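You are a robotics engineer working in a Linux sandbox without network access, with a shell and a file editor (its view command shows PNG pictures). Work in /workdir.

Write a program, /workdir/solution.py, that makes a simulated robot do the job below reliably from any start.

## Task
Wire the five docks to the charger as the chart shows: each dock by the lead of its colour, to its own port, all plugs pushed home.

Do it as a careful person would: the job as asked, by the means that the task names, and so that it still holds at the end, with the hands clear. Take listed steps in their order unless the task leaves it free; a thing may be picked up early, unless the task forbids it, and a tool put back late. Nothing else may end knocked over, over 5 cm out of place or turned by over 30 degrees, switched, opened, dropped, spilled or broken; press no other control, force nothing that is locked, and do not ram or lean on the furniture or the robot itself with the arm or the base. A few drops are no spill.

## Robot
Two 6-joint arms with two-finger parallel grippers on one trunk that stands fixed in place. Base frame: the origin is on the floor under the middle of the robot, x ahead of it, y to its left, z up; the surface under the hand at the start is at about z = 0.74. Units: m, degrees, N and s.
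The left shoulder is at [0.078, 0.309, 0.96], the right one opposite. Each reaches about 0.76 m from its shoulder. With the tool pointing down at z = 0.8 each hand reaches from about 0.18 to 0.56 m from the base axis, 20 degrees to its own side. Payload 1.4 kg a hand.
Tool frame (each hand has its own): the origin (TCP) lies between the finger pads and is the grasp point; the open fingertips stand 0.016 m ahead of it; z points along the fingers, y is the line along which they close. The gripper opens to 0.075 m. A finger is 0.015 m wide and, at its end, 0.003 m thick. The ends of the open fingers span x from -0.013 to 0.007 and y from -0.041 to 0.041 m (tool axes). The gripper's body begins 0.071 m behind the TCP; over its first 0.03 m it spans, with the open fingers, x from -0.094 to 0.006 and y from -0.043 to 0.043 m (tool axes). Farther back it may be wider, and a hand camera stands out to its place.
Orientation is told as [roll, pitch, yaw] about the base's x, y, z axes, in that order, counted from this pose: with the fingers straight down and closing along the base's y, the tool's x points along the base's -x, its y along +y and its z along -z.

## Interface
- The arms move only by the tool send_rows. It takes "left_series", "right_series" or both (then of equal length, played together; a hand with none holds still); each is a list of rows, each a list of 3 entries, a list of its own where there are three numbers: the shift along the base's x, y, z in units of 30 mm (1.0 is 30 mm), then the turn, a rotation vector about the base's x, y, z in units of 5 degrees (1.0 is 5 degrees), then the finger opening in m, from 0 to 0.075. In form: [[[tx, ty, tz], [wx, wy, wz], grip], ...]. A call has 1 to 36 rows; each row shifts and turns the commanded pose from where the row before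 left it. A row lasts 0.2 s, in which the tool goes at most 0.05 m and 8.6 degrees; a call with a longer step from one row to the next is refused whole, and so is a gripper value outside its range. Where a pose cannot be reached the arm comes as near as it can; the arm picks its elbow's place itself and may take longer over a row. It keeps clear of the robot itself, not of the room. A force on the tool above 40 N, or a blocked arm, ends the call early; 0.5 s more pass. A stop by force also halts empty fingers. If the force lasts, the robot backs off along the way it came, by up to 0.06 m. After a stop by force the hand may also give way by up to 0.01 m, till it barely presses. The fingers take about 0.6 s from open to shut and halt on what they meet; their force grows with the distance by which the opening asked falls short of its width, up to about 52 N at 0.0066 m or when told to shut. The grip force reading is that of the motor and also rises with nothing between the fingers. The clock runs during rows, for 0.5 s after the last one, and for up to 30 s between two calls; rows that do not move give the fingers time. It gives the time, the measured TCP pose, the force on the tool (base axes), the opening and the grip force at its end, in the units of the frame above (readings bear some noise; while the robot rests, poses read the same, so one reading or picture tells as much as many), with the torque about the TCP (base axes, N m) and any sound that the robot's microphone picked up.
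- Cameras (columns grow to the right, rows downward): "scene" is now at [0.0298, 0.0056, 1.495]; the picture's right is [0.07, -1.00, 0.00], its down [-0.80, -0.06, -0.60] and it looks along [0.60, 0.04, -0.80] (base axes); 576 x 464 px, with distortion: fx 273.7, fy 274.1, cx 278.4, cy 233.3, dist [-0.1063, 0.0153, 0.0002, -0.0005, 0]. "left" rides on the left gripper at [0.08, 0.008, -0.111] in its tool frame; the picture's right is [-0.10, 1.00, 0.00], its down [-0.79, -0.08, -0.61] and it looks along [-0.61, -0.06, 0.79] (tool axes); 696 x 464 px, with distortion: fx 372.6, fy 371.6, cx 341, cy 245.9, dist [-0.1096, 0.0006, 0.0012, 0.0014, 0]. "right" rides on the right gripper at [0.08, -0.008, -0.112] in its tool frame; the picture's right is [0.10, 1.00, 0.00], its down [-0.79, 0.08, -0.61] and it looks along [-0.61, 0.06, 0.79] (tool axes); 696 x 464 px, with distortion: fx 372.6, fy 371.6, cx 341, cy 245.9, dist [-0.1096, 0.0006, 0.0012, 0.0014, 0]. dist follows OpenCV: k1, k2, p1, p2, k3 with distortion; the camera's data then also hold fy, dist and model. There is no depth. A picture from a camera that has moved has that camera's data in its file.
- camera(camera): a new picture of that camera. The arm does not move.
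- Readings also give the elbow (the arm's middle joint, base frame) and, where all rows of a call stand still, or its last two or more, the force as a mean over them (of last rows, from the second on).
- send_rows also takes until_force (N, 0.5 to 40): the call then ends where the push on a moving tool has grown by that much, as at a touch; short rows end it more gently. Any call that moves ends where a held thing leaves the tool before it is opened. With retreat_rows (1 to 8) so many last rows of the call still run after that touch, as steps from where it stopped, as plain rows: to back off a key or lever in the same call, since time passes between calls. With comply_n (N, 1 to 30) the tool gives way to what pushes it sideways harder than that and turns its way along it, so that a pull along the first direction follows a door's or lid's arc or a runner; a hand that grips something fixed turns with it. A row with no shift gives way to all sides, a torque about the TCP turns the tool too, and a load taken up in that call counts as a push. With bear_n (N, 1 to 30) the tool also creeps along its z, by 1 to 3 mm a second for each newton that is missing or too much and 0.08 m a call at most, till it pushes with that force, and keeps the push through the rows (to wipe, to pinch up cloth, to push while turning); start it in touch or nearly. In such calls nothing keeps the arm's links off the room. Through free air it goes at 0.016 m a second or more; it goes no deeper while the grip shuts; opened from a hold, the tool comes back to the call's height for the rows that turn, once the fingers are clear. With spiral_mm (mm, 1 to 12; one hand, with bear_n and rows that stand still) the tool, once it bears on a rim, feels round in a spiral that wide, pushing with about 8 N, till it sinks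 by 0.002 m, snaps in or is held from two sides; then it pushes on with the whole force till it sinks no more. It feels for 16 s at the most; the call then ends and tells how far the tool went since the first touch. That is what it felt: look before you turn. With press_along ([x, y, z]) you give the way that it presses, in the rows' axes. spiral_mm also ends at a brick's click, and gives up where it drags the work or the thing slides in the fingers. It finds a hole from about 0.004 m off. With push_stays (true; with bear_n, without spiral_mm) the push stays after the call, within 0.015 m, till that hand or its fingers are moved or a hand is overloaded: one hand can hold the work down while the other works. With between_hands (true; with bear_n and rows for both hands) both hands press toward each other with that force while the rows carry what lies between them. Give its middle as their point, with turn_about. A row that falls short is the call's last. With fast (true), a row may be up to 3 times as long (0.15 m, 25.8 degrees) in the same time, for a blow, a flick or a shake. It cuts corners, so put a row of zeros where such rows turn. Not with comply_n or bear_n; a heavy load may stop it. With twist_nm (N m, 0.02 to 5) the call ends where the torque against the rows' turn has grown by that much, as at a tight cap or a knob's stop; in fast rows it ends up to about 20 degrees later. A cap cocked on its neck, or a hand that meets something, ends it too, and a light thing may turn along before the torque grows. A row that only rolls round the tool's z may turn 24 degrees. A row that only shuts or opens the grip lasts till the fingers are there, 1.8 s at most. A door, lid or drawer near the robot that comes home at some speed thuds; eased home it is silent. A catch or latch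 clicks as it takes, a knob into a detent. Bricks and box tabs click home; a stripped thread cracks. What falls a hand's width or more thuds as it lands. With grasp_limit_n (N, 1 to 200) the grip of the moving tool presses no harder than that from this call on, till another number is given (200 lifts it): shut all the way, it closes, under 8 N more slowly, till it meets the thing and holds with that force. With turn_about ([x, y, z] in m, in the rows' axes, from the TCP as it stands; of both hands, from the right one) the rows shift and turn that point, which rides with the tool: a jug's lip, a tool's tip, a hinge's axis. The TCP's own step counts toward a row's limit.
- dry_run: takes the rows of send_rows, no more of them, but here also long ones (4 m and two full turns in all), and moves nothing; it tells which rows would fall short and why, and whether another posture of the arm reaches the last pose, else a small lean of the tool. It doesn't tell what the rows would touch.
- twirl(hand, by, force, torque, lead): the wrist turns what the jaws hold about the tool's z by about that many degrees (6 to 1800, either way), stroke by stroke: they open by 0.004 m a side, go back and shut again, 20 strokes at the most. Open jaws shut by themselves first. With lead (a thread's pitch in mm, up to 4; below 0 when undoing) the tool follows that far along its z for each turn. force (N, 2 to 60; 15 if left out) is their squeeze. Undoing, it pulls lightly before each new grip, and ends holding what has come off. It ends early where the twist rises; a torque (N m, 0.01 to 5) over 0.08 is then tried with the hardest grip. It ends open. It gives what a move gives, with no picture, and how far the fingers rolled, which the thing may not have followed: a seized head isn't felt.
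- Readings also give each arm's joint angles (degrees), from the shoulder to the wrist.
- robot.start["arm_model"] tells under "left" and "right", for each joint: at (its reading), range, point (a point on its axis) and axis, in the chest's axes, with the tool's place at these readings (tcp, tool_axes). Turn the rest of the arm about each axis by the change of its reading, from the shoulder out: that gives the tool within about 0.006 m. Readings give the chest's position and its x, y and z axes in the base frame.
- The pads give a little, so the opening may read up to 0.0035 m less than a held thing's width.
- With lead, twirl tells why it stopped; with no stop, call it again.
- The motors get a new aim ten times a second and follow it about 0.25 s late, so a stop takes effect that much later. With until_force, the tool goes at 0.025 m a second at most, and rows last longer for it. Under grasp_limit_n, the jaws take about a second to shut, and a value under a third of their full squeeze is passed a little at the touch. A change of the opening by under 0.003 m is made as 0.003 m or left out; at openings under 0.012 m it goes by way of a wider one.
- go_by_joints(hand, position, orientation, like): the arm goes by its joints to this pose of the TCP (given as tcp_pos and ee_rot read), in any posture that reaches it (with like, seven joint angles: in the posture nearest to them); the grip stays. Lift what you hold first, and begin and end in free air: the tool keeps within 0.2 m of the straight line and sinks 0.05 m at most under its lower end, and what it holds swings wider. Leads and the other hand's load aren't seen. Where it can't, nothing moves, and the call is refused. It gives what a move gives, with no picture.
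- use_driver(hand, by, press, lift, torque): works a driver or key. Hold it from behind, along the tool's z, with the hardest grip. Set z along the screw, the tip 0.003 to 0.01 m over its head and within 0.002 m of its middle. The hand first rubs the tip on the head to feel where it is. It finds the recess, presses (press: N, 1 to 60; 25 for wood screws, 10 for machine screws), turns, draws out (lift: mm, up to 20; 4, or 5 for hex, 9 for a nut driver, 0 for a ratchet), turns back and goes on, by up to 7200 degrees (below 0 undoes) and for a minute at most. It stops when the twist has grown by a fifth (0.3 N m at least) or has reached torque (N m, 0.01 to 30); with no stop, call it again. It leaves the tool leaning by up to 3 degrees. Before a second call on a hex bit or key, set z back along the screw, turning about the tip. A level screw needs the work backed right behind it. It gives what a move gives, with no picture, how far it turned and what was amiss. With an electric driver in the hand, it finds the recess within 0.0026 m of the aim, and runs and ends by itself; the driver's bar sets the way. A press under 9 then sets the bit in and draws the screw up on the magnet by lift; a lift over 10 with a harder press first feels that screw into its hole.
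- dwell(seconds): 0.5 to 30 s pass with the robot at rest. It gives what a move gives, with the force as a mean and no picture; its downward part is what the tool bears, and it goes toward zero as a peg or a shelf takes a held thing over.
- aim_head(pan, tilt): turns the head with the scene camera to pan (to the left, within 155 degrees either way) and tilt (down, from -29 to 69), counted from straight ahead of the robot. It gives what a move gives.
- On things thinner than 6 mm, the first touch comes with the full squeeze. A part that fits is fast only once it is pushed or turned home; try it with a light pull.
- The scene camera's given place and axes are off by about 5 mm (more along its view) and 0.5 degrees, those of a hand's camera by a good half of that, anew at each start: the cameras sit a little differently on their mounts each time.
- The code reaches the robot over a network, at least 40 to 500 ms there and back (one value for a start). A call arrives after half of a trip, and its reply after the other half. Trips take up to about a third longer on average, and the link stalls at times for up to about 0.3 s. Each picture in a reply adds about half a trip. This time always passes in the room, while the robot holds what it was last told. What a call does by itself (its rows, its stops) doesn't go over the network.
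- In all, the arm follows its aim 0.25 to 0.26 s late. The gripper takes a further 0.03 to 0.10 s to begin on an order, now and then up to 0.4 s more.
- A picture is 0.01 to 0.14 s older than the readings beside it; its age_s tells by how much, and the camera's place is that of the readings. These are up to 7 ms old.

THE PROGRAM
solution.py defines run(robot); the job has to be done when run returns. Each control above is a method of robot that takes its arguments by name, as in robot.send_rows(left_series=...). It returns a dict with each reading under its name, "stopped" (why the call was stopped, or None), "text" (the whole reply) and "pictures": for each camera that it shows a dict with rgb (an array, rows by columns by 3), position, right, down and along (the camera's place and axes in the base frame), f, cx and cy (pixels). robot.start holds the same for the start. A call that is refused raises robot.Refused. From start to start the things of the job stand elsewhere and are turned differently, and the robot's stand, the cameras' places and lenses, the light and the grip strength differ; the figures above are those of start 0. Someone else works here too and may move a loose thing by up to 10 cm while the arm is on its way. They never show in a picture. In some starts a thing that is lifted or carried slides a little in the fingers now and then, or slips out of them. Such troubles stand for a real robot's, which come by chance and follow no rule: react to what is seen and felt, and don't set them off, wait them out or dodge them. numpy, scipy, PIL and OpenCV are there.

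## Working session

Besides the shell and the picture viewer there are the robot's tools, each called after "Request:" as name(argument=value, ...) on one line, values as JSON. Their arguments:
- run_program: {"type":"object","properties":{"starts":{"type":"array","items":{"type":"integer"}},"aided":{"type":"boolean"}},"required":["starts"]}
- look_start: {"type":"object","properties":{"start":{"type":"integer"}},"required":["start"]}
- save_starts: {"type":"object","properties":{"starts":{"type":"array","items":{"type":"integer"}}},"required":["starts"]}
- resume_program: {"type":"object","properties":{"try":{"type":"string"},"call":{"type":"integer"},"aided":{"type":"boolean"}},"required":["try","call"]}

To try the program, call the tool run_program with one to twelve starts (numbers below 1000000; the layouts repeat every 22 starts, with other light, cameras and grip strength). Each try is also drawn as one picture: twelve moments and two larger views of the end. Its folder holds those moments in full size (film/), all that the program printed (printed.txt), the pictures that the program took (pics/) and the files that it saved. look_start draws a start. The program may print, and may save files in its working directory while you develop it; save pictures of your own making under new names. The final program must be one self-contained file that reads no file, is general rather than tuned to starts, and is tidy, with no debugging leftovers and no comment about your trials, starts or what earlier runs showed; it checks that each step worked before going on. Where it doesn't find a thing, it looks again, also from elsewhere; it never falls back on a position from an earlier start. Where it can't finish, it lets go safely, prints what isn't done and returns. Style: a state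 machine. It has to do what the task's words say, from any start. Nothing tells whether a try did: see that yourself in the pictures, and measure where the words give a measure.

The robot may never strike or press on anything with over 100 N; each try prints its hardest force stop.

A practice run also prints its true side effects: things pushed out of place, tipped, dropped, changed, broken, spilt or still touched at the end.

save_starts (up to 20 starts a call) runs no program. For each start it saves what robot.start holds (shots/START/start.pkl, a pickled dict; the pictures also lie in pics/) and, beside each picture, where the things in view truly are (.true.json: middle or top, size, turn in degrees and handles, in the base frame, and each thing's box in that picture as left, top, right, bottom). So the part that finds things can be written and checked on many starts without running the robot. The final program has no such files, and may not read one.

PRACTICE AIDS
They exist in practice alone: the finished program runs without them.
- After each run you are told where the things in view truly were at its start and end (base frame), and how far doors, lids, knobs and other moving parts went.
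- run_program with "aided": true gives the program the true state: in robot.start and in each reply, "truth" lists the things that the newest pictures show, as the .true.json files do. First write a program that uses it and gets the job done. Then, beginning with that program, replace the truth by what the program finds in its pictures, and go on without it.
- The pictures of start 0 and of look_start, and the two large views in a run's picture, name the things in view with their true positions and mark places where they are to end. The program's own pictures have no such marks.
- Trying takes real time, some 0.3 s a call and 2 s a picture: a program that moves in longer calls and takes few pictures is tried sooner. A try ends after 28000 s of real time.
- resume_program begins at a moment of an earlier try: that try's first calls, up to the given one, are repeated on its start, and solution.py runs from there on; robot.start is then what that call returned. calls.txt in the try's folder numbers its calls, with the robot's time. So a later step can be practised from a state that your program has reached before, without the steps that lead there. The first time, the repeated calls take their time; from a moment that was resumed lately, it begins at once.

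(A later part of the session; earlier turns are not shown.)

```bash
cd /workdir && cat src/p3_head.py src/p4_hand.py
```

```text
# ----------------------------------------------------------------------------
# The things of the job, and what the head camera tells about them.
# ----------------------------------------------------------------------------

COUNT = 5
SOCKET_HEIGHT = TABLE + 0.034
DOCK = np.array([0.09, 0.074, 0.056])           # depth, width, height
CHARGER = np.array([0.09, 0.195, 0.06])
PORT_PITCH = 0.036
CHART_LEAN = 28 * DEG
TINT_AXES = np.array([[0.707, -0.707, 0], [0.408, 0.408, -0.816]], np.float32)
HEADER_TINT = np.array([-0.35, -0.17])
PALETTE = {"red": (130, 36, 30), "pink": (120, 70, 88), "yellow": (158, 130, 25),
           "green": (40, 105, 52), "blue": (28, 55, 112)}

CELL = 0.002
MAP = np.stack(np.meshgrid(np.arange(0.16, 0.8, CELL), np.arange(-0.75, 0.75, CELL), [0.0],
                           indexing="ij"), -1)[:, :, 0]


def blur(image, sigma):
    return cv2.GaussianBlur(image.astype(np.float32), (0, 0), sigma)


def disc(radius):
    return cv2.getStructuringElement(cv2.MORPH_ELLIPSE, (2 * radius + 1,) * 2)


def tint(rgb):
    """Colour without its brightness, as a point in the plane; grey is at the origin."""
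    return np.log(np.asarray(rgb, np.float32) + 6) @ TINT_AXES.T


def colour_name(hue):
    return max(PALETTE, key=lambda name: hue @ tint(PALETTE[name]) - length(tint(PALETTE[name])) ** 2 / 2)


def along(hue, colour, spread):
    """How much of a colour each tint holds; zero where its hue is another."""
    share = hue @ colour / (colour @ colour)
    return share * (share * length(colour) > length(hue) * np.cos(spread))


def peaks(score, floor, spacing, most):
    """Indices of the highest local maxima, each at least a spacing from the others."""
    score, found = score.copy(), []
    while len(found) < most and score.max() > floor:
        at = np.array(np.unravel_index(score.argmax(), score.shape))
        found.append(at)
        low, high = np.maximum(at - spacing, 0), at + spacing + 1
        score[low[0]:high[0], low[1]:high[1]] = -np.inf
    return found


def table_tint(view):
    middle = MAP[60:180:4, 250:500:4].reshape(-1, 3) + EZ * TABLE
    colours = view.sample(view.rgb, middle[view.sees(middle)][None])[0]
    return np.median(tint(colours), 0), np.median(colours.sum(1))


def window_mean(image, xs, ys):
    """Mean of a table map over a window given in metres from each cell."""
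    (x0, x1), (y0, y1) = np.round(np.array([xs, ys]) / CELL).astype(int)
    mean = cv2.blur(image.astype(np.float32), (y1 - y0 + 1, x1 - x0 + 1), anchor=(0, 0))
    return ndimage.shift(mean, (-x0, -y0), order=0)


def find_fixtures(view):
    """Middles of the front foot edges of the charger and the docks, and the docks' white."""
    ground, bright = table_tint(view)
    top = view.sample(view.rgb, MAP + EZ * TABLE)
    hue, light = tint(blur(top, 1)) - ground, top.sum(-1) / bright
    plain = (length(hue) < 0.09) & (light > 0.4)
    dark = (light < 0.45) & (length(hue) < 0.45) & (light > 0)
    white = (hue[..., 1] > 0.08) & (length(hue - [0.08, 0.2]) < 0.2) & (light > 0.45)

    half = CHARGER[1] / 2
    score = (window_mean(dark, (0.002, 0.03), (-half, half))
             + window_mean(dark, (0.05, 0.08), (-half, half))
             - window_mean(dark, (-0.03, -0.002), (-half, half))
             - window_mean(dark, (0.002, 0.03), (half, half + 0.02)) / 2
             - window_mean(dark, (0.002, 0.03), (-half - 0.02, -half)) / 2)
    score[window_mean(plain, (-0.1, -0.02), (-half, half)) < 0.4] = 0
    found = peaks(score, 1.0, 1, 1)
    if not found:
        raise Setback("no charger in view")
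    charger = MAP[tuple(found[0])] + EZ * TABLE

    half = DOCK[1] / 2
    score = (window_mean(white, (0.002, 0.02), (-half, half))
             + window_mean(white, (-0.018, -0.004), (-0.008, 0.008)) / 2
             - window_mean(white, (-0.02, -0.002), (0.016, half)) / 2
             - window_mean(white, (-0.02, -0.002), (-half, -0.016)) / 2
             - window_mean(white, (-0.06, -0.03), (-half, half)))
    score[window_mean(plain, (-0.1, -0.03), (-half, half)) < 0.4] = 0
    score[MAP[..., 0] > charger[0] + CHARGER[0] / 2] = 0
    found = peaks(score, 1.05, np.array([40, 35]), COUNT)
    if len(found) < COUNT:
        raise Setback(f"only {len(found)} docks in view")
    docks = np.array(sorted((MAP[tuple(at)] + EZ * TABLE for at in found), key=lambda p: -p[1]))
    return charger, docks, np.median([tint(top[i + 3:i + 25, j - 12:j + 13]) for i, j in found], (0, 1, 2))


def blobs(mask, least):
    """Pixel lists (column, row) of the mask's parts, the largest first."""
    count, labels, stats, _ = cv2.connectedComponentsWithStats(mask.astype(np.uint8))
    order = sorted(range(1, count), key=lambda k: -stats[k, cv2.CC_STAT_AREA])
    return [np.argwhere(labels == k)[:, ::-1] for k in order if stats[k, cv2.CC_STAT_AREA] >= least]


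def chart_boards(view, white):
    """Head-on pictures of what lies under each bar of the chart header's colour."""
    header = along(tint(blur(view.rgb, 1.0)) - white, HEADER_TINT, 17 * DEG) > 0.3
    header = cv2.morphologyEx(header.astype(np.uint8), cv2.MORPH_CLOSE, disc(4))
    for bar in blobs(cv2.morphologyEx(header, cv2.MORPH_OPEN, disc(2)), 400):
        corners = cv2.boxPoints(cv2.minAreaRect(bar))
        corners = corners[np.argsort(corners[:, 0])]
        left, right = view.on_plane(corners.reshape(2, 2, 2).mean(1), 2, TABLE + 0.25)
        across = right - left
        down = np.cross(across, EZ) * np.sin(CHART_LEAN) - EZ * length(across) * np.cos(CHART_LEAN)
        s, t = np.meshgrid(np.linspace(-0.05, 1.05, 440), np.linspace(0, 1.1, 440))
        yield view.sample(view.rgb, left + s[..., None] * across + t[..., None] * down, cv2.INTER_CUBIC)


def dark_strokes(grey, radius):
    paper = cv2.morphologyEx(grey, cv2.MORPH_CLOSE, disc(radius))
    return (paper - grey) / (paper + 20)


def light_strokes(grey, radius):
    return cv2.morphologyEx(np.log(grey + 25), cv2.MORPH_TOPHAT, disc(radius))


def chart_rows(board, white):
    """For each row of the chart its swatch's tint and the ink of its name and its number."""
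    hue = tint(blur(board, 1.5)) - white
    patches = blobs(cv2.morphologyEx((length(hue) > 0.22).astype(np.uint8), cv2.MORPH_OPEN, disc(6)), 350)
    patches = [p for p in patches if len(p) < 1600]
    columns = [[q for q in patches if abs(q[:, 0].mean() - p[:, 0].mean()) < 10] for p in patches]
    column = sorted(max(columns, key=len, default=[]), key=lambda p: p[:, 1].mean())[:COUNT]
    if len(column) < COUNT:
        return None
    middles = np.array([p[:, 1].mean() for p in column])
    pitch = np.median(np.diff(middles))
    even = np.arange(COUNT) * pitch + np.median(middles - np.arange(COUNT) * pitch)
    if abs(even - middles).max() > pitch / 5:
        return None
    ink = dark_strokes(board.mean(-1).astype(np.float32), 6)
    rows = []
    for patch, middle in zip(column, even):
        def band(share):
            return ink[int(middle - share * pitch):int(middle + share * pitch) + 1]
        rows.append((np.median(hue[patch[:, 1], patch[:, 0]], 0),
                     band(0.33)[:, 26:patch[:, 0].min() - 8], band(0.42)[:, 345:400]))
    return rows


def glyph(ink, size, trim=(0, 0)):
    """Writing cut to its outline and brought to one size, with unit contrast."""
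    spans = []
    for profile in (np.sort(ink, 0)[-4:].mean(0), ink.mean(1) if size[0] > size[1] else ink.max(1)):
        inked = np.nonzero(profile >= 0.6 * profile.min() + 0.4 * profile.max())[0]
        spans.append(np.array([inked[0] - 0.5, inked[-1] + 0.5]))
    xs, ys = spans[0] + np.array(trim) * np.ptp(spans[0]), spans[1]
    grid = np.meshgrid(*(np.linspace(*(s + np.ptp(s) * np.array([-2, 2]) / n), n, dtype=np.float32)
                         for s, n in zip((xs, ys), size)))
    image = blur(cv2.remap(ink, *grid, cv2.INTER_LINEAR), 1.2)
    image -= image.mean(1, keepdims=True) if size[0] > size[1] else image.mean()
    return image.ravel() / (length(image.ravel()) + 1e-9)


def likeness(written, labels, size):
    """How well each piece of writing matches each label, allowing for a loose cut."""
    cuts = list(itertools.product(np.linspace(-2, 2, 5) / size[0], repeat=2))
    ours = np.array([[glyph(ink, size, cut) for cut in cuts] for ink in written])
    return (ours @ np.array([glyph(ink, size) for ink in labels]).T).max(1)


def best_match(scores):
    """The one-to-one match with the highest score, and its lead over the next best."""
    orders = np.array(list(itertools.permutations(range(len(scores)))))
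    totals = scores[np.arange(len(scores)), orders].sum(1)
    second, first = np.argsort(totals)[-2:]
    return orders[first], totals[first] - totals[second]


# ----------------------------------------------------------------------------
# What the hand cameras tell: sockets, the arms' true geometry, and plugs.
# ----------------------------------------------------------------------------

FINE = 0.0004
FINGERTIP = np.array([0.0052, 0, 0.0156])
OPEN_TIPS = FINGERTIP + np.outer([-1, 1], EY) * (OPEN / 2 + 0.0019)


def face_grid(centre, half_width, below, above):
    """Points on an upright face around a centre, in the order of a head-on picture."""
    ys = np.arange(round(half_width / FINE), -round(half_width / FINE) - 1, -1) * FINE
    zs = np.arange(round(above / FINE), -round(below / FINE) - 1, -1) * FINE
    return centre + ys[None, :, None] * EY + zs[:, None, None] * EZ


def top_of(score, grid):
    """The point of a grid where a score peaks, between its cells, and that score."""
    i, j = np.array(np.unravel_index(score[1:-1, 1:-1].argmax(), np.array(score.shape) - 2)) + 1
    point = grid[i, j].copy()
    for low, high, step in ((score[i - 1, j], score[i + 1, j], grid[i + 1, j] - point),
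                            (score[i, j - 1], score[i, j + 1], grid[i, j + 1] - point)):
        point += step * np.clip((high - low) / max(4 * score[i, j] - 2 * (low + high), 1e-9), -1, 1)
    return point, score[i, j]


class Socket:
    """A dock's socket or one of the charger's ports, with the writing above it."""

    def __init__(self, point, in_dock):
        self.first_guess, self.point, self.in_dock = point, point.copy(), in_dock
        self.sightings = []

    def ink(self, view, grid):
        grey = view.sample(view.rgb.mean(-1).astype(np.float32), grid, cv2.INTER_CUBIC).clip(0)
        return (dark_strokes if self.in_dock else light_strokes)(blur(grey, 0.7), 7)

    def find(self, view, reach):
        """The socket's pixel in a view, sought within a reach of where it should be."""
        grid = face_grid(self.point, reach + 0.012, reach + 0.012, reach + 0.012)
        grid, rim = (grid[::2, ::2], 15) if self.in_dock else (grid, 30)
        if self.in_dock:
            grey = blur(view.sample(view.rgb.max(-1).astype(np.float32), grid), 0.7)
            y, z = np.meshgrid(*[np.arange(-12, 13) * 2 * FINE] * 2)
            ring = (abs(np.hypot(y / 0.0085, z / 0.0062) - 1) < 0.1).astype(np.uint8)
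            score = 1 - blur(grey, 2.2) / (cv2.erode(grey, ring) + 1e-3) - 40 / (cv2.erode(grey, ring) + 40) / 2
        else:
            y, z = np.meshgrid(np.arange(-24, 25) * FINE, np.arange(-15, 16) * FINE)
            outline = np.exp(-(np.maximum(abs(y) - 0.0068, abs(z) - 0.0032) / 0.0008) ** 2)
            ink = np.pad(self.ink(view, grid), ((15, 15), (24, 24)))
            score = cv2.matchTemplate(ink, outline.astype(np.float32), cv2.TM_CCOEFF_NORMED)
        inner = np.s_[rim:-rim, rim:-rim]
        point, best = top_of(score[inner], grid[inner])
        if best < (0.25 if self.in_dock else 0.75) or not view.sees(point, 12):
            return None
        if self.in_dock:
            grid = face_grid(point, 0.008, 0.006, 0.006)
            grey = view.sample(view.rgb.max(-1).astype(np.float32), grid)
            weight = (grey.min() * 0.35 + np.median(grey) * 0.65 - grey).clip(0)
            point = np.average(grid.reshape(-1, 3), 0, weight.ravel() + 1e-9)
        return view.project(point)

    def face_points(self, centre, rim=0.0):
        half = DOCK[1] / 2 - 0.003 if self.in_dock else PORT_PITCH / 2
        return face_grid(centre, half + rim, 0.008 + rim, 0.024 + rim)

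    def learn_face(self):
        """Averages the sightings from nearest ahead into a head-on picture of the face."""
        def slant(sighting):
            ray = self.point - sighting[1].origin
            return length(ray) ** 2 / ray[0]
        inks = [self.ink(view, self.face_points(view.on_plane(uv, 0, self.point[0])))
                for _, view, uv in sorted(self.sightings, key=slant)[:3]]
        self.face = np.median(inks, 0)
        self.label = self.face[12:42] if self.in_dock else self.face[2:42, 25:-25]


class Survey:
    """Fits the arms' models, the head's mount and the sockets' places to all sightings."""

    def __init__(self, arms, head, charger, docks):
        self.arms, self.head = arms, head
        self.feet = head.project(np.vstack([docks, charger]))
        lift = EZ * (SOCKET_HEIGHT - TABLE)
        self.docks = [Socket(foot + lift, True) for foot in docks]
        self.ports = [Socket(charger + lift + EY * PORT_PITCH * (COUNT // 2 - k), False) for k in range(COUNT)]
        self.sockets = self.docks + self.ports
        self.mount, self.tips = np.zeros(6), {}

    def place_head(self, view, mount=None):
        mount = self.mount if mount is None else mount
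        view.origin, view.axes = view.told[0] + view.told[1] @ mount[3:], view.told[1] @ spin(mount[:3])
        return view

    def fit(self):
        groups = []
        for arm in self.arms:
            seen = [(k, view, uv) for k, socket in enumerate(self.sockets)
                    for owner, view, uv in socket.sightings if owner is arm]
            if seen:
                index, views, uv = zip(*seen)
                q = np.array([view.q for view in views])
                same = np.array([[a is b for a in views] for b in views], float)
                count = same.sum(1, keepdims=True)
                shared = np.eye(len(q)) - same / count * (1 - 1 / np.sqrt(1 + count * 9))
                groups.append((arm, views[0], list(index), np.array(uv), q, np.array([v.slack for v in views]),
                               arm.linkage.weight_torque(q), arm.linkage.forward(q)[0].mean(0), shared / 0.4))

        def unpack(x):
            return x[:6] * np.repeat([0.8 * DEG, 0.006], 3), x[6:36].reshape(-1, 3) / 1000, \
                MODEL_PRIOR + x[36:].reshape(len(groups), -1) * MODEL_DOUBT

        def misfit(x):
            mount, points, models = unpack(x)
            feet = points[[*range(COUNT), COUNT + COUNT // 2]] - EZ * (SOCKET_HEIGHT - TABLE)
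            errors = [x[:6], x[36:], (points[:, 2] - SOCKET_HEIGHT) / 0.0003,
                      (np.diff(points[COUNT:], axis=0) + EY * PORT_PITCH) / 0.0001,
                      (self.place_head(self.head, mount).project(feet) - self.feet) / 0.8]
            for (arm, lens, index, uv, q, slack, load, told, weight), model in zip(groups, models):
                tcp, axes = arm.true_pose(q, slack, model, load)
                errors.append((tcp.mean(0) - told) / 0.005)
                origin, axes = arm.camera_pose(tcp, axes, model)
                off = weight @ (lens.pixels(apply(np.swapaxes(axes, 1, 2), points[index] - origin)) - uv)
                if arm in self.tips:
                    origin, axes = arm.camera_in_tool(model)
                    off = np.vstack([off, lens.pixels((OPEN_TIPS - origin) @ axes) - self.tips[arm]])
                errors.append(off / (1 + (off / 4) ** 2) ** 0.25)
            return np.concatenate([e.ravel() for e in errors])

        start = np.r_[np.zeros(6), np.ravel([s.point for s in self.sockets]) * 1000,
                      np.ravel([(group[0].model - MODEL_PRIOR) / MODEL_DOUBT for group in groups])]
        result = least_squares(misfit, start, method="lm", ftol=1e-4, max_nfev=1500)
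        self.mount, points, models = unpack(result.x)
        self.place_head(self.head)
        for group, model in zip(groups, models):
            group[0].model = model
        for socket, point in zip(self.sockets, points):
            socket.point = point
            for arm, view, _ in socket.sightings:
                arm.place(view)
        return result.cost

    def find_fingertips(self, arm, views):
        """Notes where the open fingers end: they alone are dark in all the views."""
        grey = np.percentile([view.rgb.mean(-1) for view in views], 85, axis=0)
        tips = []
        for corner in views[0].project(views[0].tool[0] + OPEN_TIPS @ views[0].tool[1].T).astype(int) - 22:
            patch = grey[corner[1]:corner[1] + 45, corner[0]:corner[0] + 45]
            for finger in blobs(patch < np.percentile(patch, [5, 80]).mean(), 100)[:1]:
                end = finger[:, 1].min()
                if end > 0 and finger[:, 1].max() == 44:
                    tips.append(corner + [finger[finger[:, 1] <= end + 2, 0].mean(), end])
        if len(tips) == 2:
            self.tips[arm] = np.array(tips)

    def sight(self, arm, view, sockets, reach):
        """Notes those of the sockets that the view shows clear of the fingers."""
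        found = 0
        for socket in sockets:
            ray = socket.point - view.origin
            face = socket.face_points(socket.point)[::10, ::10]
            if (view.sees(face, 5).all() and length(ray) < min(0.36, 1.7 * ray[0])
                    and not behind_fingers(view, face).any()):
                uv = socket.find(view, reach)
                if uv is not None:
                    socket.sightings.append((arm, view, uv))
                    found += 1
        return found


def face_shift(view, sockets, hidden):
    """How far the faces round some sockets show from where the arm's model has them."""
    rim, total, strength = 0.008, 0, 0
    n = round(rim / FINE)
    for socket in sockets:
        grid = socket.face_points(socket.point, rim)
        clear = (view.sample(hidden, grid) < 0.1) & view.sees(grid, 2) & ~behind_fingers(view, grid, 0.002)
        clear = cv2.erode(clear.astype(np.uint8), disc(3)).astype(np.float32)
        ink, face = socket.ink(view, grid) * clear, socket.face.astype(np.float32)
        face = face - blur(face, 8)
        total = total + cv2.matchTemplate(ink, face, cv2.TM_CCORR)
        strength = strength + np.array([(ink[n:-n, n:-n] ** 2).sum(), ((face * clear[n:-n, n:-n]) ** 2).sum()])
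    return top_of(total / (np.sqrt(strength.prod()) + 1e-6), face_grid(np.zeros(3), rim, rim, rim))


def behind_fingers(view, points, margin=0.004):
    """Whether the hand may hide these points from its own camera."""
    tcp, axes = view.tool
    eye, rays = (view.origin - tcp) @ axes, (points - view.origin) @ axes
    x, y, z = np.moveaxis(eye + rays * (eye[0] / np.maximum(-rays[..., :1], 1e-6)), -1, 0)
    side = abs(y) - view.width / 2
    return (z < -0.06) | ((z < 0.016 + margin) & (side > -margin) & (side < margin + 0.004 + 0.4 * (0.016 - z)))
```

```bash
cd /workdir && cat src/p5_plug.py src/p6_plan.py
```

```text
# ----------------------------------------------------------------------------
# Plugs: found roughly from the head, then fitted to their outline in a hand's view.
# ----------------------------------------------------------------------------

BODY, THICK = 0.027, 0.011
NOSE = BODY / 2 + 0.01                          # from the body's middle to the metal tip's end
WIDTH = {"flat": 0.017, "small": 0.013}
LYING = TABLE + THICK / 2
SIGNS = np.array(list(itertools.product((-1, 1), repeat=3)))
RING = np.stack([np.zeros(8), np.cos(np.arange(8) * np.pi / 4), np.sin(np.arange(8) * np.pi / 4)], -1)
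BOOT = np.vstack([RING * 0.0036 - EX * x for x in (BODY / 2, BODY / 2 + 0.0085)])
CORD = np.vstack([RING * 0.003 - EX * (BODY / 2 + 0.008), RING * 0.0045 - EX * 0.04 - EZ * 0.002])


class Eye:
    """Tells the leads' colours in one camera, given how it shows the docks and the table."""

    def __init__(self, white, ground, colours):
        self.white, self.ground, self.colours = white, ground - white, np.array(colours)

    def shares(self, rgb):
        """For each lead, how much of its colour each pixel has."""
        hue, colours = tint(rgb) - self.white - self.ground, self.colours - self.ground
        lean = hue @ colours.T / length(colours)
        return ((lean / length(colours)) * (lean == lean.max(-1, keepdims=True))
                * (lean > length(hue)[..., None] * np.cos(30 * DEG)))

    def masks(self, view):
        """For each lead, the pixels that show it."""
        masks = (self.shares(blur(view.rgb, 0.6)) > 0.42).astype(np.uint8)
        return cv2.morphologyEx(cv2.morphologyEx(masks, cv2.MORPH_OPEN, disc(1)), cv2.MORPH_CLOSE, disc(1))

    def cover(self, view, lead):
        """How much of each pixel the lead covers; not a number where another lead may hide it."""
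        masks = self.masks(view)
        mask, others = masks[..., lead], np.delete(masks, lead, -1).max(-1)
        colour = np.exp(self.colours[lead] @ TINT_AXES)
        chroma = blur(view.rgb, 0.6) @ ((colour - colour.mean()) / np.exp(self.white @ TINT_AXES)).astype(np.float32)
        low, high = cv2.erode(chroma, disc(3)), cv2.dilate(chroma, disc(3))
        edge = (chroma - low) / (high - low + 1e-3)
        cover = np.maximum(cv2.erode(mask, disc(2)), edge * cv2.dilate(mask, disc(1)))
        return np.where(cv2.dilate(cv2.morphologyEx(others, cv2.MORPH_OPEN, disc(2)), disc(2)), np.nan, cover)


class Plug:
    """A plug's place; its own x points to its tip."""

    def __init__(self, centre, yaw, width, tilt=0.0, roll=0.0):
        self.centre, self.width = np.array(centre, float), width
        self.yaw, self.tilt, self.roll = wrap(yaw), tilt, roll

    @property
    def axes(self):
        return turn(2, self.yaw) @ turn(0, self.roll) @ turn(1, -self.tilt)

    @property
    def kind(self):
        return "flat" if self.width > 0.014 else "small"

    @property
    def tip(self):
        return self.centre + self.axes[:, 0] * NOSE

    def outline(self, view, pixels, corners):
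        """How far inside the outline of a convex part each pixel is, from 0 to 1."""
        uv = view.project(self.centre + corners @ self.axes.T)
        hull = uv[cv2.convexHull(uv.astype(np.float32), returnPoints=False)[:, 0]]
        out = (np.roll(hull, -1, 0) - hull)[:, ::-1] * [1, -1]
        out /= length(out)[:, None] + 1e-9
        return np.clip(0.5 - (pixels @ out.T - (hull * out).sum(1)).max(1) / 3, 0, 1)

    def misfit(self, view, pixels, cover, glare=False):
        """Difference between a lead's cover of some pixels and this plug's outline.

        With glare, the top face need not show the lead's colour.
        """
        half = np.array([BODY, self.width, THICK]) / 2
        body = (SIGNS[:, None] * (half - 0.0007 * (1 - np.eye(3)))).reshape(-1, 3)
        least = solid = np.maximum(self.outline(view, pixels, body), self.outline(view, pixels, BOOT))
        most = np.maximum(solid, self.outline(view, pixels, CORD))
        if (view.origin - self.centre) @ self.axes[:, 0] > half[0]:
            metal = SIGNS * [0.005, half[1] - 0.002, 0.0028] + EX * (NOSE - 0.005)
            least = least * (1 - self.outline(view, pixels, metal))
        if glare:
            top = self.outline(view, pixels, SIGNS * [half[0], half[1] + 0.002, 0.004] + EZ * (half[2] + 0.003))
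            least, most = self.outline(view, pixels, body) * (1 - top), np.maximum(most, top)
        return cover - np.clip(cover, least, most), least


class Hold:
    """How a plug sits in a hand."""

    def __init__(self, plug, tool):
        tcp, axes = tool
        self.centre, self.axes, self.width = (plug.centre - tcp) @ axes, axes.T @ plug.axes, plug.width

    def plug(self, tool):
        tcp, axes = tool
        yaw, roll, dip = Rotation.from_matrix(axes @ self.axes).as_euler("ZXY")
        return Plug(tcp + axes @ self.centre, yaw, self.width, -dip, roll)

    @property
    def level_pitch(self):
        """The tool's pitch at which the plug is level and points ahead."""
        return np.arctan2(self.axes[2, 0], -self.axes[0, 0])


def window(view, cover, point, radius):
    """Every other pixel round a point, and the cover there."""
    r = radius * view.lens[0, 0] / max((point - view.origin) @ view.axes[:, 2], 0.08)
    rows, columns = np.indices(cover.shape)
    pixels = np.stack([columns, rows], -1)[((rows + columns) % 2 == 0) & ~np.isnan(cover)]
    pixels = pixels[length(pixels - view.project(point)) < r]
    return pixels.astype(float), cover[pixels[:, 1], pixels[:, 0]]


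def fit_plug(view, cover, guess, doubt, glare=False):
    """Refines a plug in a view; doubt: of its x, y, z, yaw and width.

    Gives the plug and the share of its outline that the picture contradicts.
    """
    pixels = window(view, cover, guess.centre, 0.028)

    def plug(x):
        x = (x - 1) * doubt
        return Plug(guess.centre + guess.axes @ x[:3], guess.yaw + x[3], guess.width + x[4], guess.tilt, guess.roll)

    def misfit(x):
        return np.r_[plug(x).misfit(view, *pixels, glare)[0], x - 1]

    starts = [np.array([0, 0, z, 0, 0]) + 1 for z in (np.arange(-2.25, 2.3, 0.5) if doubt[2] else [0.0])]
    start = min(starts, key=lambda x: length(misfit(x)))
    best = plug(least_squares(misfit, start, diff_step=1e-3, max_nfev=25, xtol=1e-3).x)
    errors, inside = best.misfit(view, *pixels, glare)
    return best, ((errors ** 2 * np.where(errors < 0, 1, 0.25)).sum() + 5) / (inside.sum() + 5)


def fit_tilt(view, eye, lead, plug):
    """Tilts a plug that is seen from behind about its rear face, till its front edge fits."""
    rgb = blur(view.rgb, 0.6) / np.exp(eye.white @ TINT_AXES) + 8
    colour = eye.colours[lead]
    image = np.dstack([tint(rgb) @ colour / length(colour), np.log(rgb.sum(-1))]).astype(np.float32)
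    rises = np.arange(-0.009, 0.013, 0.0002)
    across = np.linspace(-0.3, 0.3, 11) * plug.width
    edge = EX * (BODY / 2 - 0.001) + EZ * (THICK / 2 + rises[:, None, None]) + EY * across[:, None]
    hue, light = view.sample(image, plug.centre + edge @ plug.axes.T).mean(1).T
    tinted = np.cumsum((hue - np.median(hue[-20:])).clip(0, 0.14) - 0.07)
    steps = -np.gradient(hue).clip(None, 0) + 0.5 * abs(np.gradient(light))
    rise = rises[(tinted + 12 * steps).argmax()]
    tilted = Plug(plug.centre, plug.yaw, plug.width, plug.tilt + np.arcsin(rise / BODY), plug.roll)
    tilted.centre += (tilted.axes[:, 0] - plug.axes[:, 0]) * BODY / 2
    return tilted


def plugs_in_view(view, cover, near, reach):
    """The plugs of one lead that lie on the table within a reach of a place."""
    steps = np.arange(-reach, reach, 0.001)
    grid = np.stack(np.meshgrid(near[0] + steps, near[1] + steps, [LYING], indexing="ij"), -1)[:, :, 0]
    flat = view.sample(cover, grid)
    hidden = np.isnan(flat)
    flat[hidden] = (blur(np.nan_to_num(flat), 4) / (blur(~hidden, 4) + 1e-3))[hidden] > 0.4
    body = cv2.morphologyEx(flat, cv2.MORPH_OPEN, disc(5))
    found = []
    for at in peaks(blur(flat, 5) * cv2.dilate(cv2.erode(flat, disc(5)), disc(2)), 0.5, 22, 3):
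        close = length(grid - grid[tuple(at)]) < 0.022
        centre = np.average(grid[close], 0, body[close] + 1e-9)
        pixels = window(view, cover, centre, 0.032)
        guesses = [Plug(centre, yaw, 0.015) for yaw in np.arange(0, 360, 15) * DEG]
        errors = np.array([(guess.misfit(view, *pixels)[0] ** 2).sum() for guess in guesses])
        ends = (errors.argmin(), (errors.argmin() + 12) % 24)
        plug, error = min((fit_plug(view, cover, guesses[k], [.005, .005, 0, 15 * DEG, .002]) for k in ends),
                          key=lambda fit: fit[1])
        if error < 0.25 and 0.009 < plug.width < 0.02:
            found.append(plug)
    return found


class Tabletop:
    """The head's view of the table: its extent, where the leads run and their loose plugs."""

    def __init__(self, view, eye, hiding):
        free = np.ones(view.rgb.shape[:2], np.uint8)
        for low, high in hiding:
            corners = view.project((low + high) / 2 + SIGNS * (high - low) / 2)
            cv2.fillConvexPoly(free, cv2.convexHull(corners.round().astype(np.int32)), 0)
        points = MAP + EZ * LYING
        top, free = view.sample(view.rgb, points, cv2.INTER_CUBIC), view.sample(free, points, cv2.INTER_NEAREST)
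        plain = (length(tint(blur(top, 1.5)) - eye.white - eye.ground) < 0.08) & (top.sum(-1) > 120)
        plain = cv2.morphologyEx(plain.astype(np.uint8), cv2.MORPH_CLOSE, disc(5))
        surface = np.zeros_like(plain)
        parts = blobs(cv2.morphologyEx(plain, cv2.MORPH_OPEN, disc(8)), 1)
        if not parts:
            raise Setback("no table in view")
        cv2.fillConvexPoly(surface, cv2.convexHull(parts[0].astype(np.int32)), 1)
        self.inland = cv2.distanceTransform(np.pad(surface, 1), cv2.DIST_L2, 3)[1:-1, 1:-1] * CELL
        self.shares = ((eye.shares(top) - 0.15) / 0.85).clip(0, 1) * (surface * free)[..., None]
        self.plugs = [self.find_plugs(share) for share in np.moveaxis(self.shares, -1, 0)]

    @staticmethod
    def find_plugs(share):
        found = []
        for at in peaks(blur(share, 2.2), 0.6, 14, 3):
            centre = MAP[tuple(at)]
            for _ in range(3):
                weight = share * (length(MAP - centre) < 0.017)
                centre = np.average(MAP.reshape(-1, 3), 0, weight.ravel())
            near = length(MAP - centre) < 0.05
            offsets, weight = MAP[near] - centre, share[near]
            yaws = np.arange(0, 360, 5) * DEG
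            x, y, _ = np.moveaxis(offsets @ turn(2, yaws), -1, 0)
            body = (abs(x) < BODY / 2 + 0.002) & (abs(y) < 0.008)
            tail = (x < -BODY / 2) & (x > -0.035) & (abs(y) < 0.005)
            best = ((body + tail * 1.0 - (x > BODY / 2 + 0.003)) @ weight).argmax()
            width = weight @ ((abs(x[best]) < 0.01) & (abs(y[best]) < 0.016)) * CELL ** 2 / 0.02
            found.append(Plug(centre + EZ * LYING, yaws[best], width))
        return found


# ----------------------------------------------------------------------------
# Room to move: clearances, routes, grips and places to set a plug down.
# ----------------------------------------------------------------------------

PUSH_PITCH = 43 * DEG                           # keeps the hand off both the table and the socket's face
PITCH_RANGE = np.array([35, 53]) * DEG
HOVER = 0.055
LEASH = 0.43                                    # how far apart the ends of a cord may be taken
FINGER_SECTIONS = [(.002, .012, .003), (-.010, .007, .005), (.002, -.004, .009), (-.020, -.008, .010),
                   (-.002, -.025, .017), (-.035, -.025, .017), (-.005, -.05, .024), (-.035, -.05, .024),
                   (-.06, -.055, .024)]         # tool x, tool z, thickness
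PALM = ([(x, y, -.086, .017) for x in (-.079, -.044, -.009) for y in (-.04, -.014, .014, .04)]
        + [(x, y, z, .007) for x in (-.087, -.001) for y in (-.05, .05) for z in (-.078, -.094)]
        + [(-.044, 0, -.125, .035), (-.044, 0, -.166, .04), (.08, 0, -.111, .022), (.04, 0, -.115, .012)])
TRUNK = np.array([[[-.3, -.48, 0], [.17, .48, .852]], [[-.1, -.06, 0], [.08, .06, 1.6]],
                  [[0, .23, 0], [.135, .38, 1.0]], [[0, -.38, 0], [.135, -.23, 1.0]]])


def hand_spheres(opening):
    fingers = [(x, side * (opening + t) / 2, z, t / 2) for x, z, t in FINGER_SECTIONS for side in (-1, 1)]
    spheres = np.array(fingers + PALM)
    return spheres[:, :3], spheres[:, 3]


def gap(points, radii, boxes):
    """The least distance between any of some spheres (last but one axis) and some boxes."""
    least = np.full(points.shape[:-2], np.inf)
    for low, high in boxes:
        outside = np.maximum(np.maximum(low - points, points - high), 0)
        least = np.minimum(least, (length(outside) - radii).min(-1))
    return least


def box(point, low, high):
    return np.array([point + low, point + high])


def fixture_boxes(charger, docks):
    """Boxes round the charger, the docks, what stands in them and the chart behind."""
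    boxes = [box(charger, -CHARGER * [0, .5, 0], CHARGER * [1, .5, 1]),
             box(charger, [0.02, -0.12, 0], [0.07, 0.12, 0.004]),
             box(charger, [0.075, -0.6, 0], [0.4, 0.6, 0.35])]
    for foot in docks:
        boxes += [box(foot, -DOCK * [0, .5, 0], DOCK * [1, .5, 1]),
                  box(foot, [0.022, -0.025, 0], [0.072, 0.025, 0.27]),
                  box(foot, [-0.02, -0.01, 0], [0, 0.01, 0.004])]
    return boxes


def room(arm, tcp, axes, opening, boxes):
    """Clearance of the hand and forearm at true poses; below zero also where out of reach."""
    tcp, axes = np.broadcast_arrays(tcp[..., None], axes)
    shape, tcp, axes = tcp.shape[:-2], tcp[..., 0].reshape(-1, 3), axes.reshape(-1, 3, 3)
    q, margin = arm.joints_for(tcp, axes)
    result, fine = np.full(len(q), -1.0), margin > 2.5 * DEG
    centres, radii = hand_spheres(opening)
    read_tcp, read_axes, joints, _ = arm.linkage.forward(q[fine])
    hand = tcp[fine, None] + centres @ np.swapaxes(axes[fine], 1, 2)
    forearm = joints[:, None, 3] + np.array([0, .2, .4])[:, None] * (joints[:, None, 2] - joints[:, None, 3])
    own = gap(read_tcp[:, None] + centres @ np.swapaxes(read_axes, 1, 2), radii, TRUNK)
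    result[fine] = np.min([gap(hand, radii, boxes), gap(forearm, 0.05, boxes), np.where(own > 0, own + 0.02, -1),
                           (hand[..., 2] - radii)[:, -len(PALM):].min(1) - TABLE], 0)
    return result.reshape(shape)


def by_joints(arm, poses):
    """Rows through some poses with the joints moving evenly between them."""
    knots = np.array([arm.linkage.inverse(p - arm.model[SHIFT], a)[0] for p, a in poses])
    spans = [max(abs(b - a).max() / (6 * DEG), 1e-6) for a, b in zip(knots, knots[1:])]
    spans = np.r_[0, np.cumsum(np.maximum(spans, length(np.diff([p for p, _ in poses], axis=0)) / 0.03))]
    marks = np.r_[np.linspace(0, spans[-1], int(spans[-1]) + 3)[1:-1], spans[-1] - np.array([.3, .08, 0]) * min(spans[-1] / 2, 1)]
    tcp, axes, _, _ = arm.linkage.forward(np.stack([np.interp(marks, spans, q) for q in knots.T], -1))
    return tcp + arm.model[SHIFT], axes


def route(arm, goal, boxes, anchor=None):
    """Rows to a pose that keep clear of all, and within a cord's length of its anchor."""
    start = arm.pose
    ends = [room(arm, *pose, arm.grip, boxes) for pose in (start, goal)]
    if ends[1] < 0:
        raise Setback(f"the {arm.side} hand has no room where it is to go")
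    lifts = [EZ * up - EX * back for up in (0, 0.04, 0.09, 0.16, 0.24) for back in (0, 0.04, 0.09)]
    ways = sorted(itertools.product(lifts, repeat=2), key=lambda pair: length(pair[0]) + length(pair[1]))
    middle = np.array([0.33, (start[0][1] + goal[0][1]) / 2, 0.96]), tool_axes(0, 0)
    for wanted, detour, (rise, fall) in itertools.product((0.022, 0.008), ([], [middle]), ways):
        poses = [start, (start[0] + rise, start[1]), *detour, (goal[0] + fall, goal[1]), goal]
        for tcp, axes in (arm.sweep(poses, 0.03, 6.5 * DEG), by_joints(arm, poses)):
            way_out, way_in = length(tcp - start[0]), length(tcp - goal[0])
            needed = np.minimum(wanted, np.minimum(ends[0] + way_out / 4, ends[1] + way_in / 4) - 0.003)
            floor = np.minimum(TABLE + 0.055, np.minimum(start[0][2] + way_out / 3, goal[0][2] + way_in / 3) - 0.004)
            leash = np.inf if anchor is None else max(LEASH, length(np.array([start[0], goal[0]]) - anchor).max()) + 0.01
            if ((tcp[:, 2] >= floor).all() and (anchor is None or length(tcp - anchor).max() < leash)
                    and arm.joints_for(tcp, axes)[1].min() > 0.6 * DEG
                    and abs(np.diff(arm.joints_for(tcp, axes)[0], axis=0)).max(initial=0) < 30 * DEG
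                    and (room(arm, tcp, axes, arm.grip, boxes) >= needed).all()):
                return tcp, axes
    raise Setback(f"the {arm.side} hand finds no clear way")


class Grip:
    """A way to hold a lying plug by its sides: from behind or (flipped) from its tip."""

    def __init__(self, arm, pitch, flipped=False, roll=0.0):
        self.arm, self.pitch, self.flipped, self.roll = arm, pitch, flipped, roll

    @property
    def can_push(self):
        return self.pitch >= PITCH_RANGE[0] and not self.flipped and not self.roll

    def pose(self, centre, yaw, height=0.0025):
        """The tool's pose with the fingertips at a height above the plug's underside."""
        heading = np.asarray(yaw) + np.pi * self.flipped
        axes = tool_axes(heading, self.pitch, self.roll)
        behind = 0.007 - 0.005 * self.pitch / PUSH_PITCH
        return centre - turn(2, heading)[..., 0] * behind + EZ * (height - THICK / 2) - axes @ FINGERTIP, axes

    def room(self, centre, yaw, boxes):
        tcp, axes = self.pose(centre, yaw)
        return np.minimum(*(room(self.arm, tcp + EZ * up, axes, 0.032, boxes) for up in (0, HOVER)))


def all_grips(arms):
    """Every grip, the plainer ones first."""
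    return [Grip(arm, pitch * DEG, flipped, roll * DEG) for roll in (0, 14, -14) for flipped in (False, True)
            for pitch in (43, 38, 48, 0, 15, 28) for arm in arms]
```

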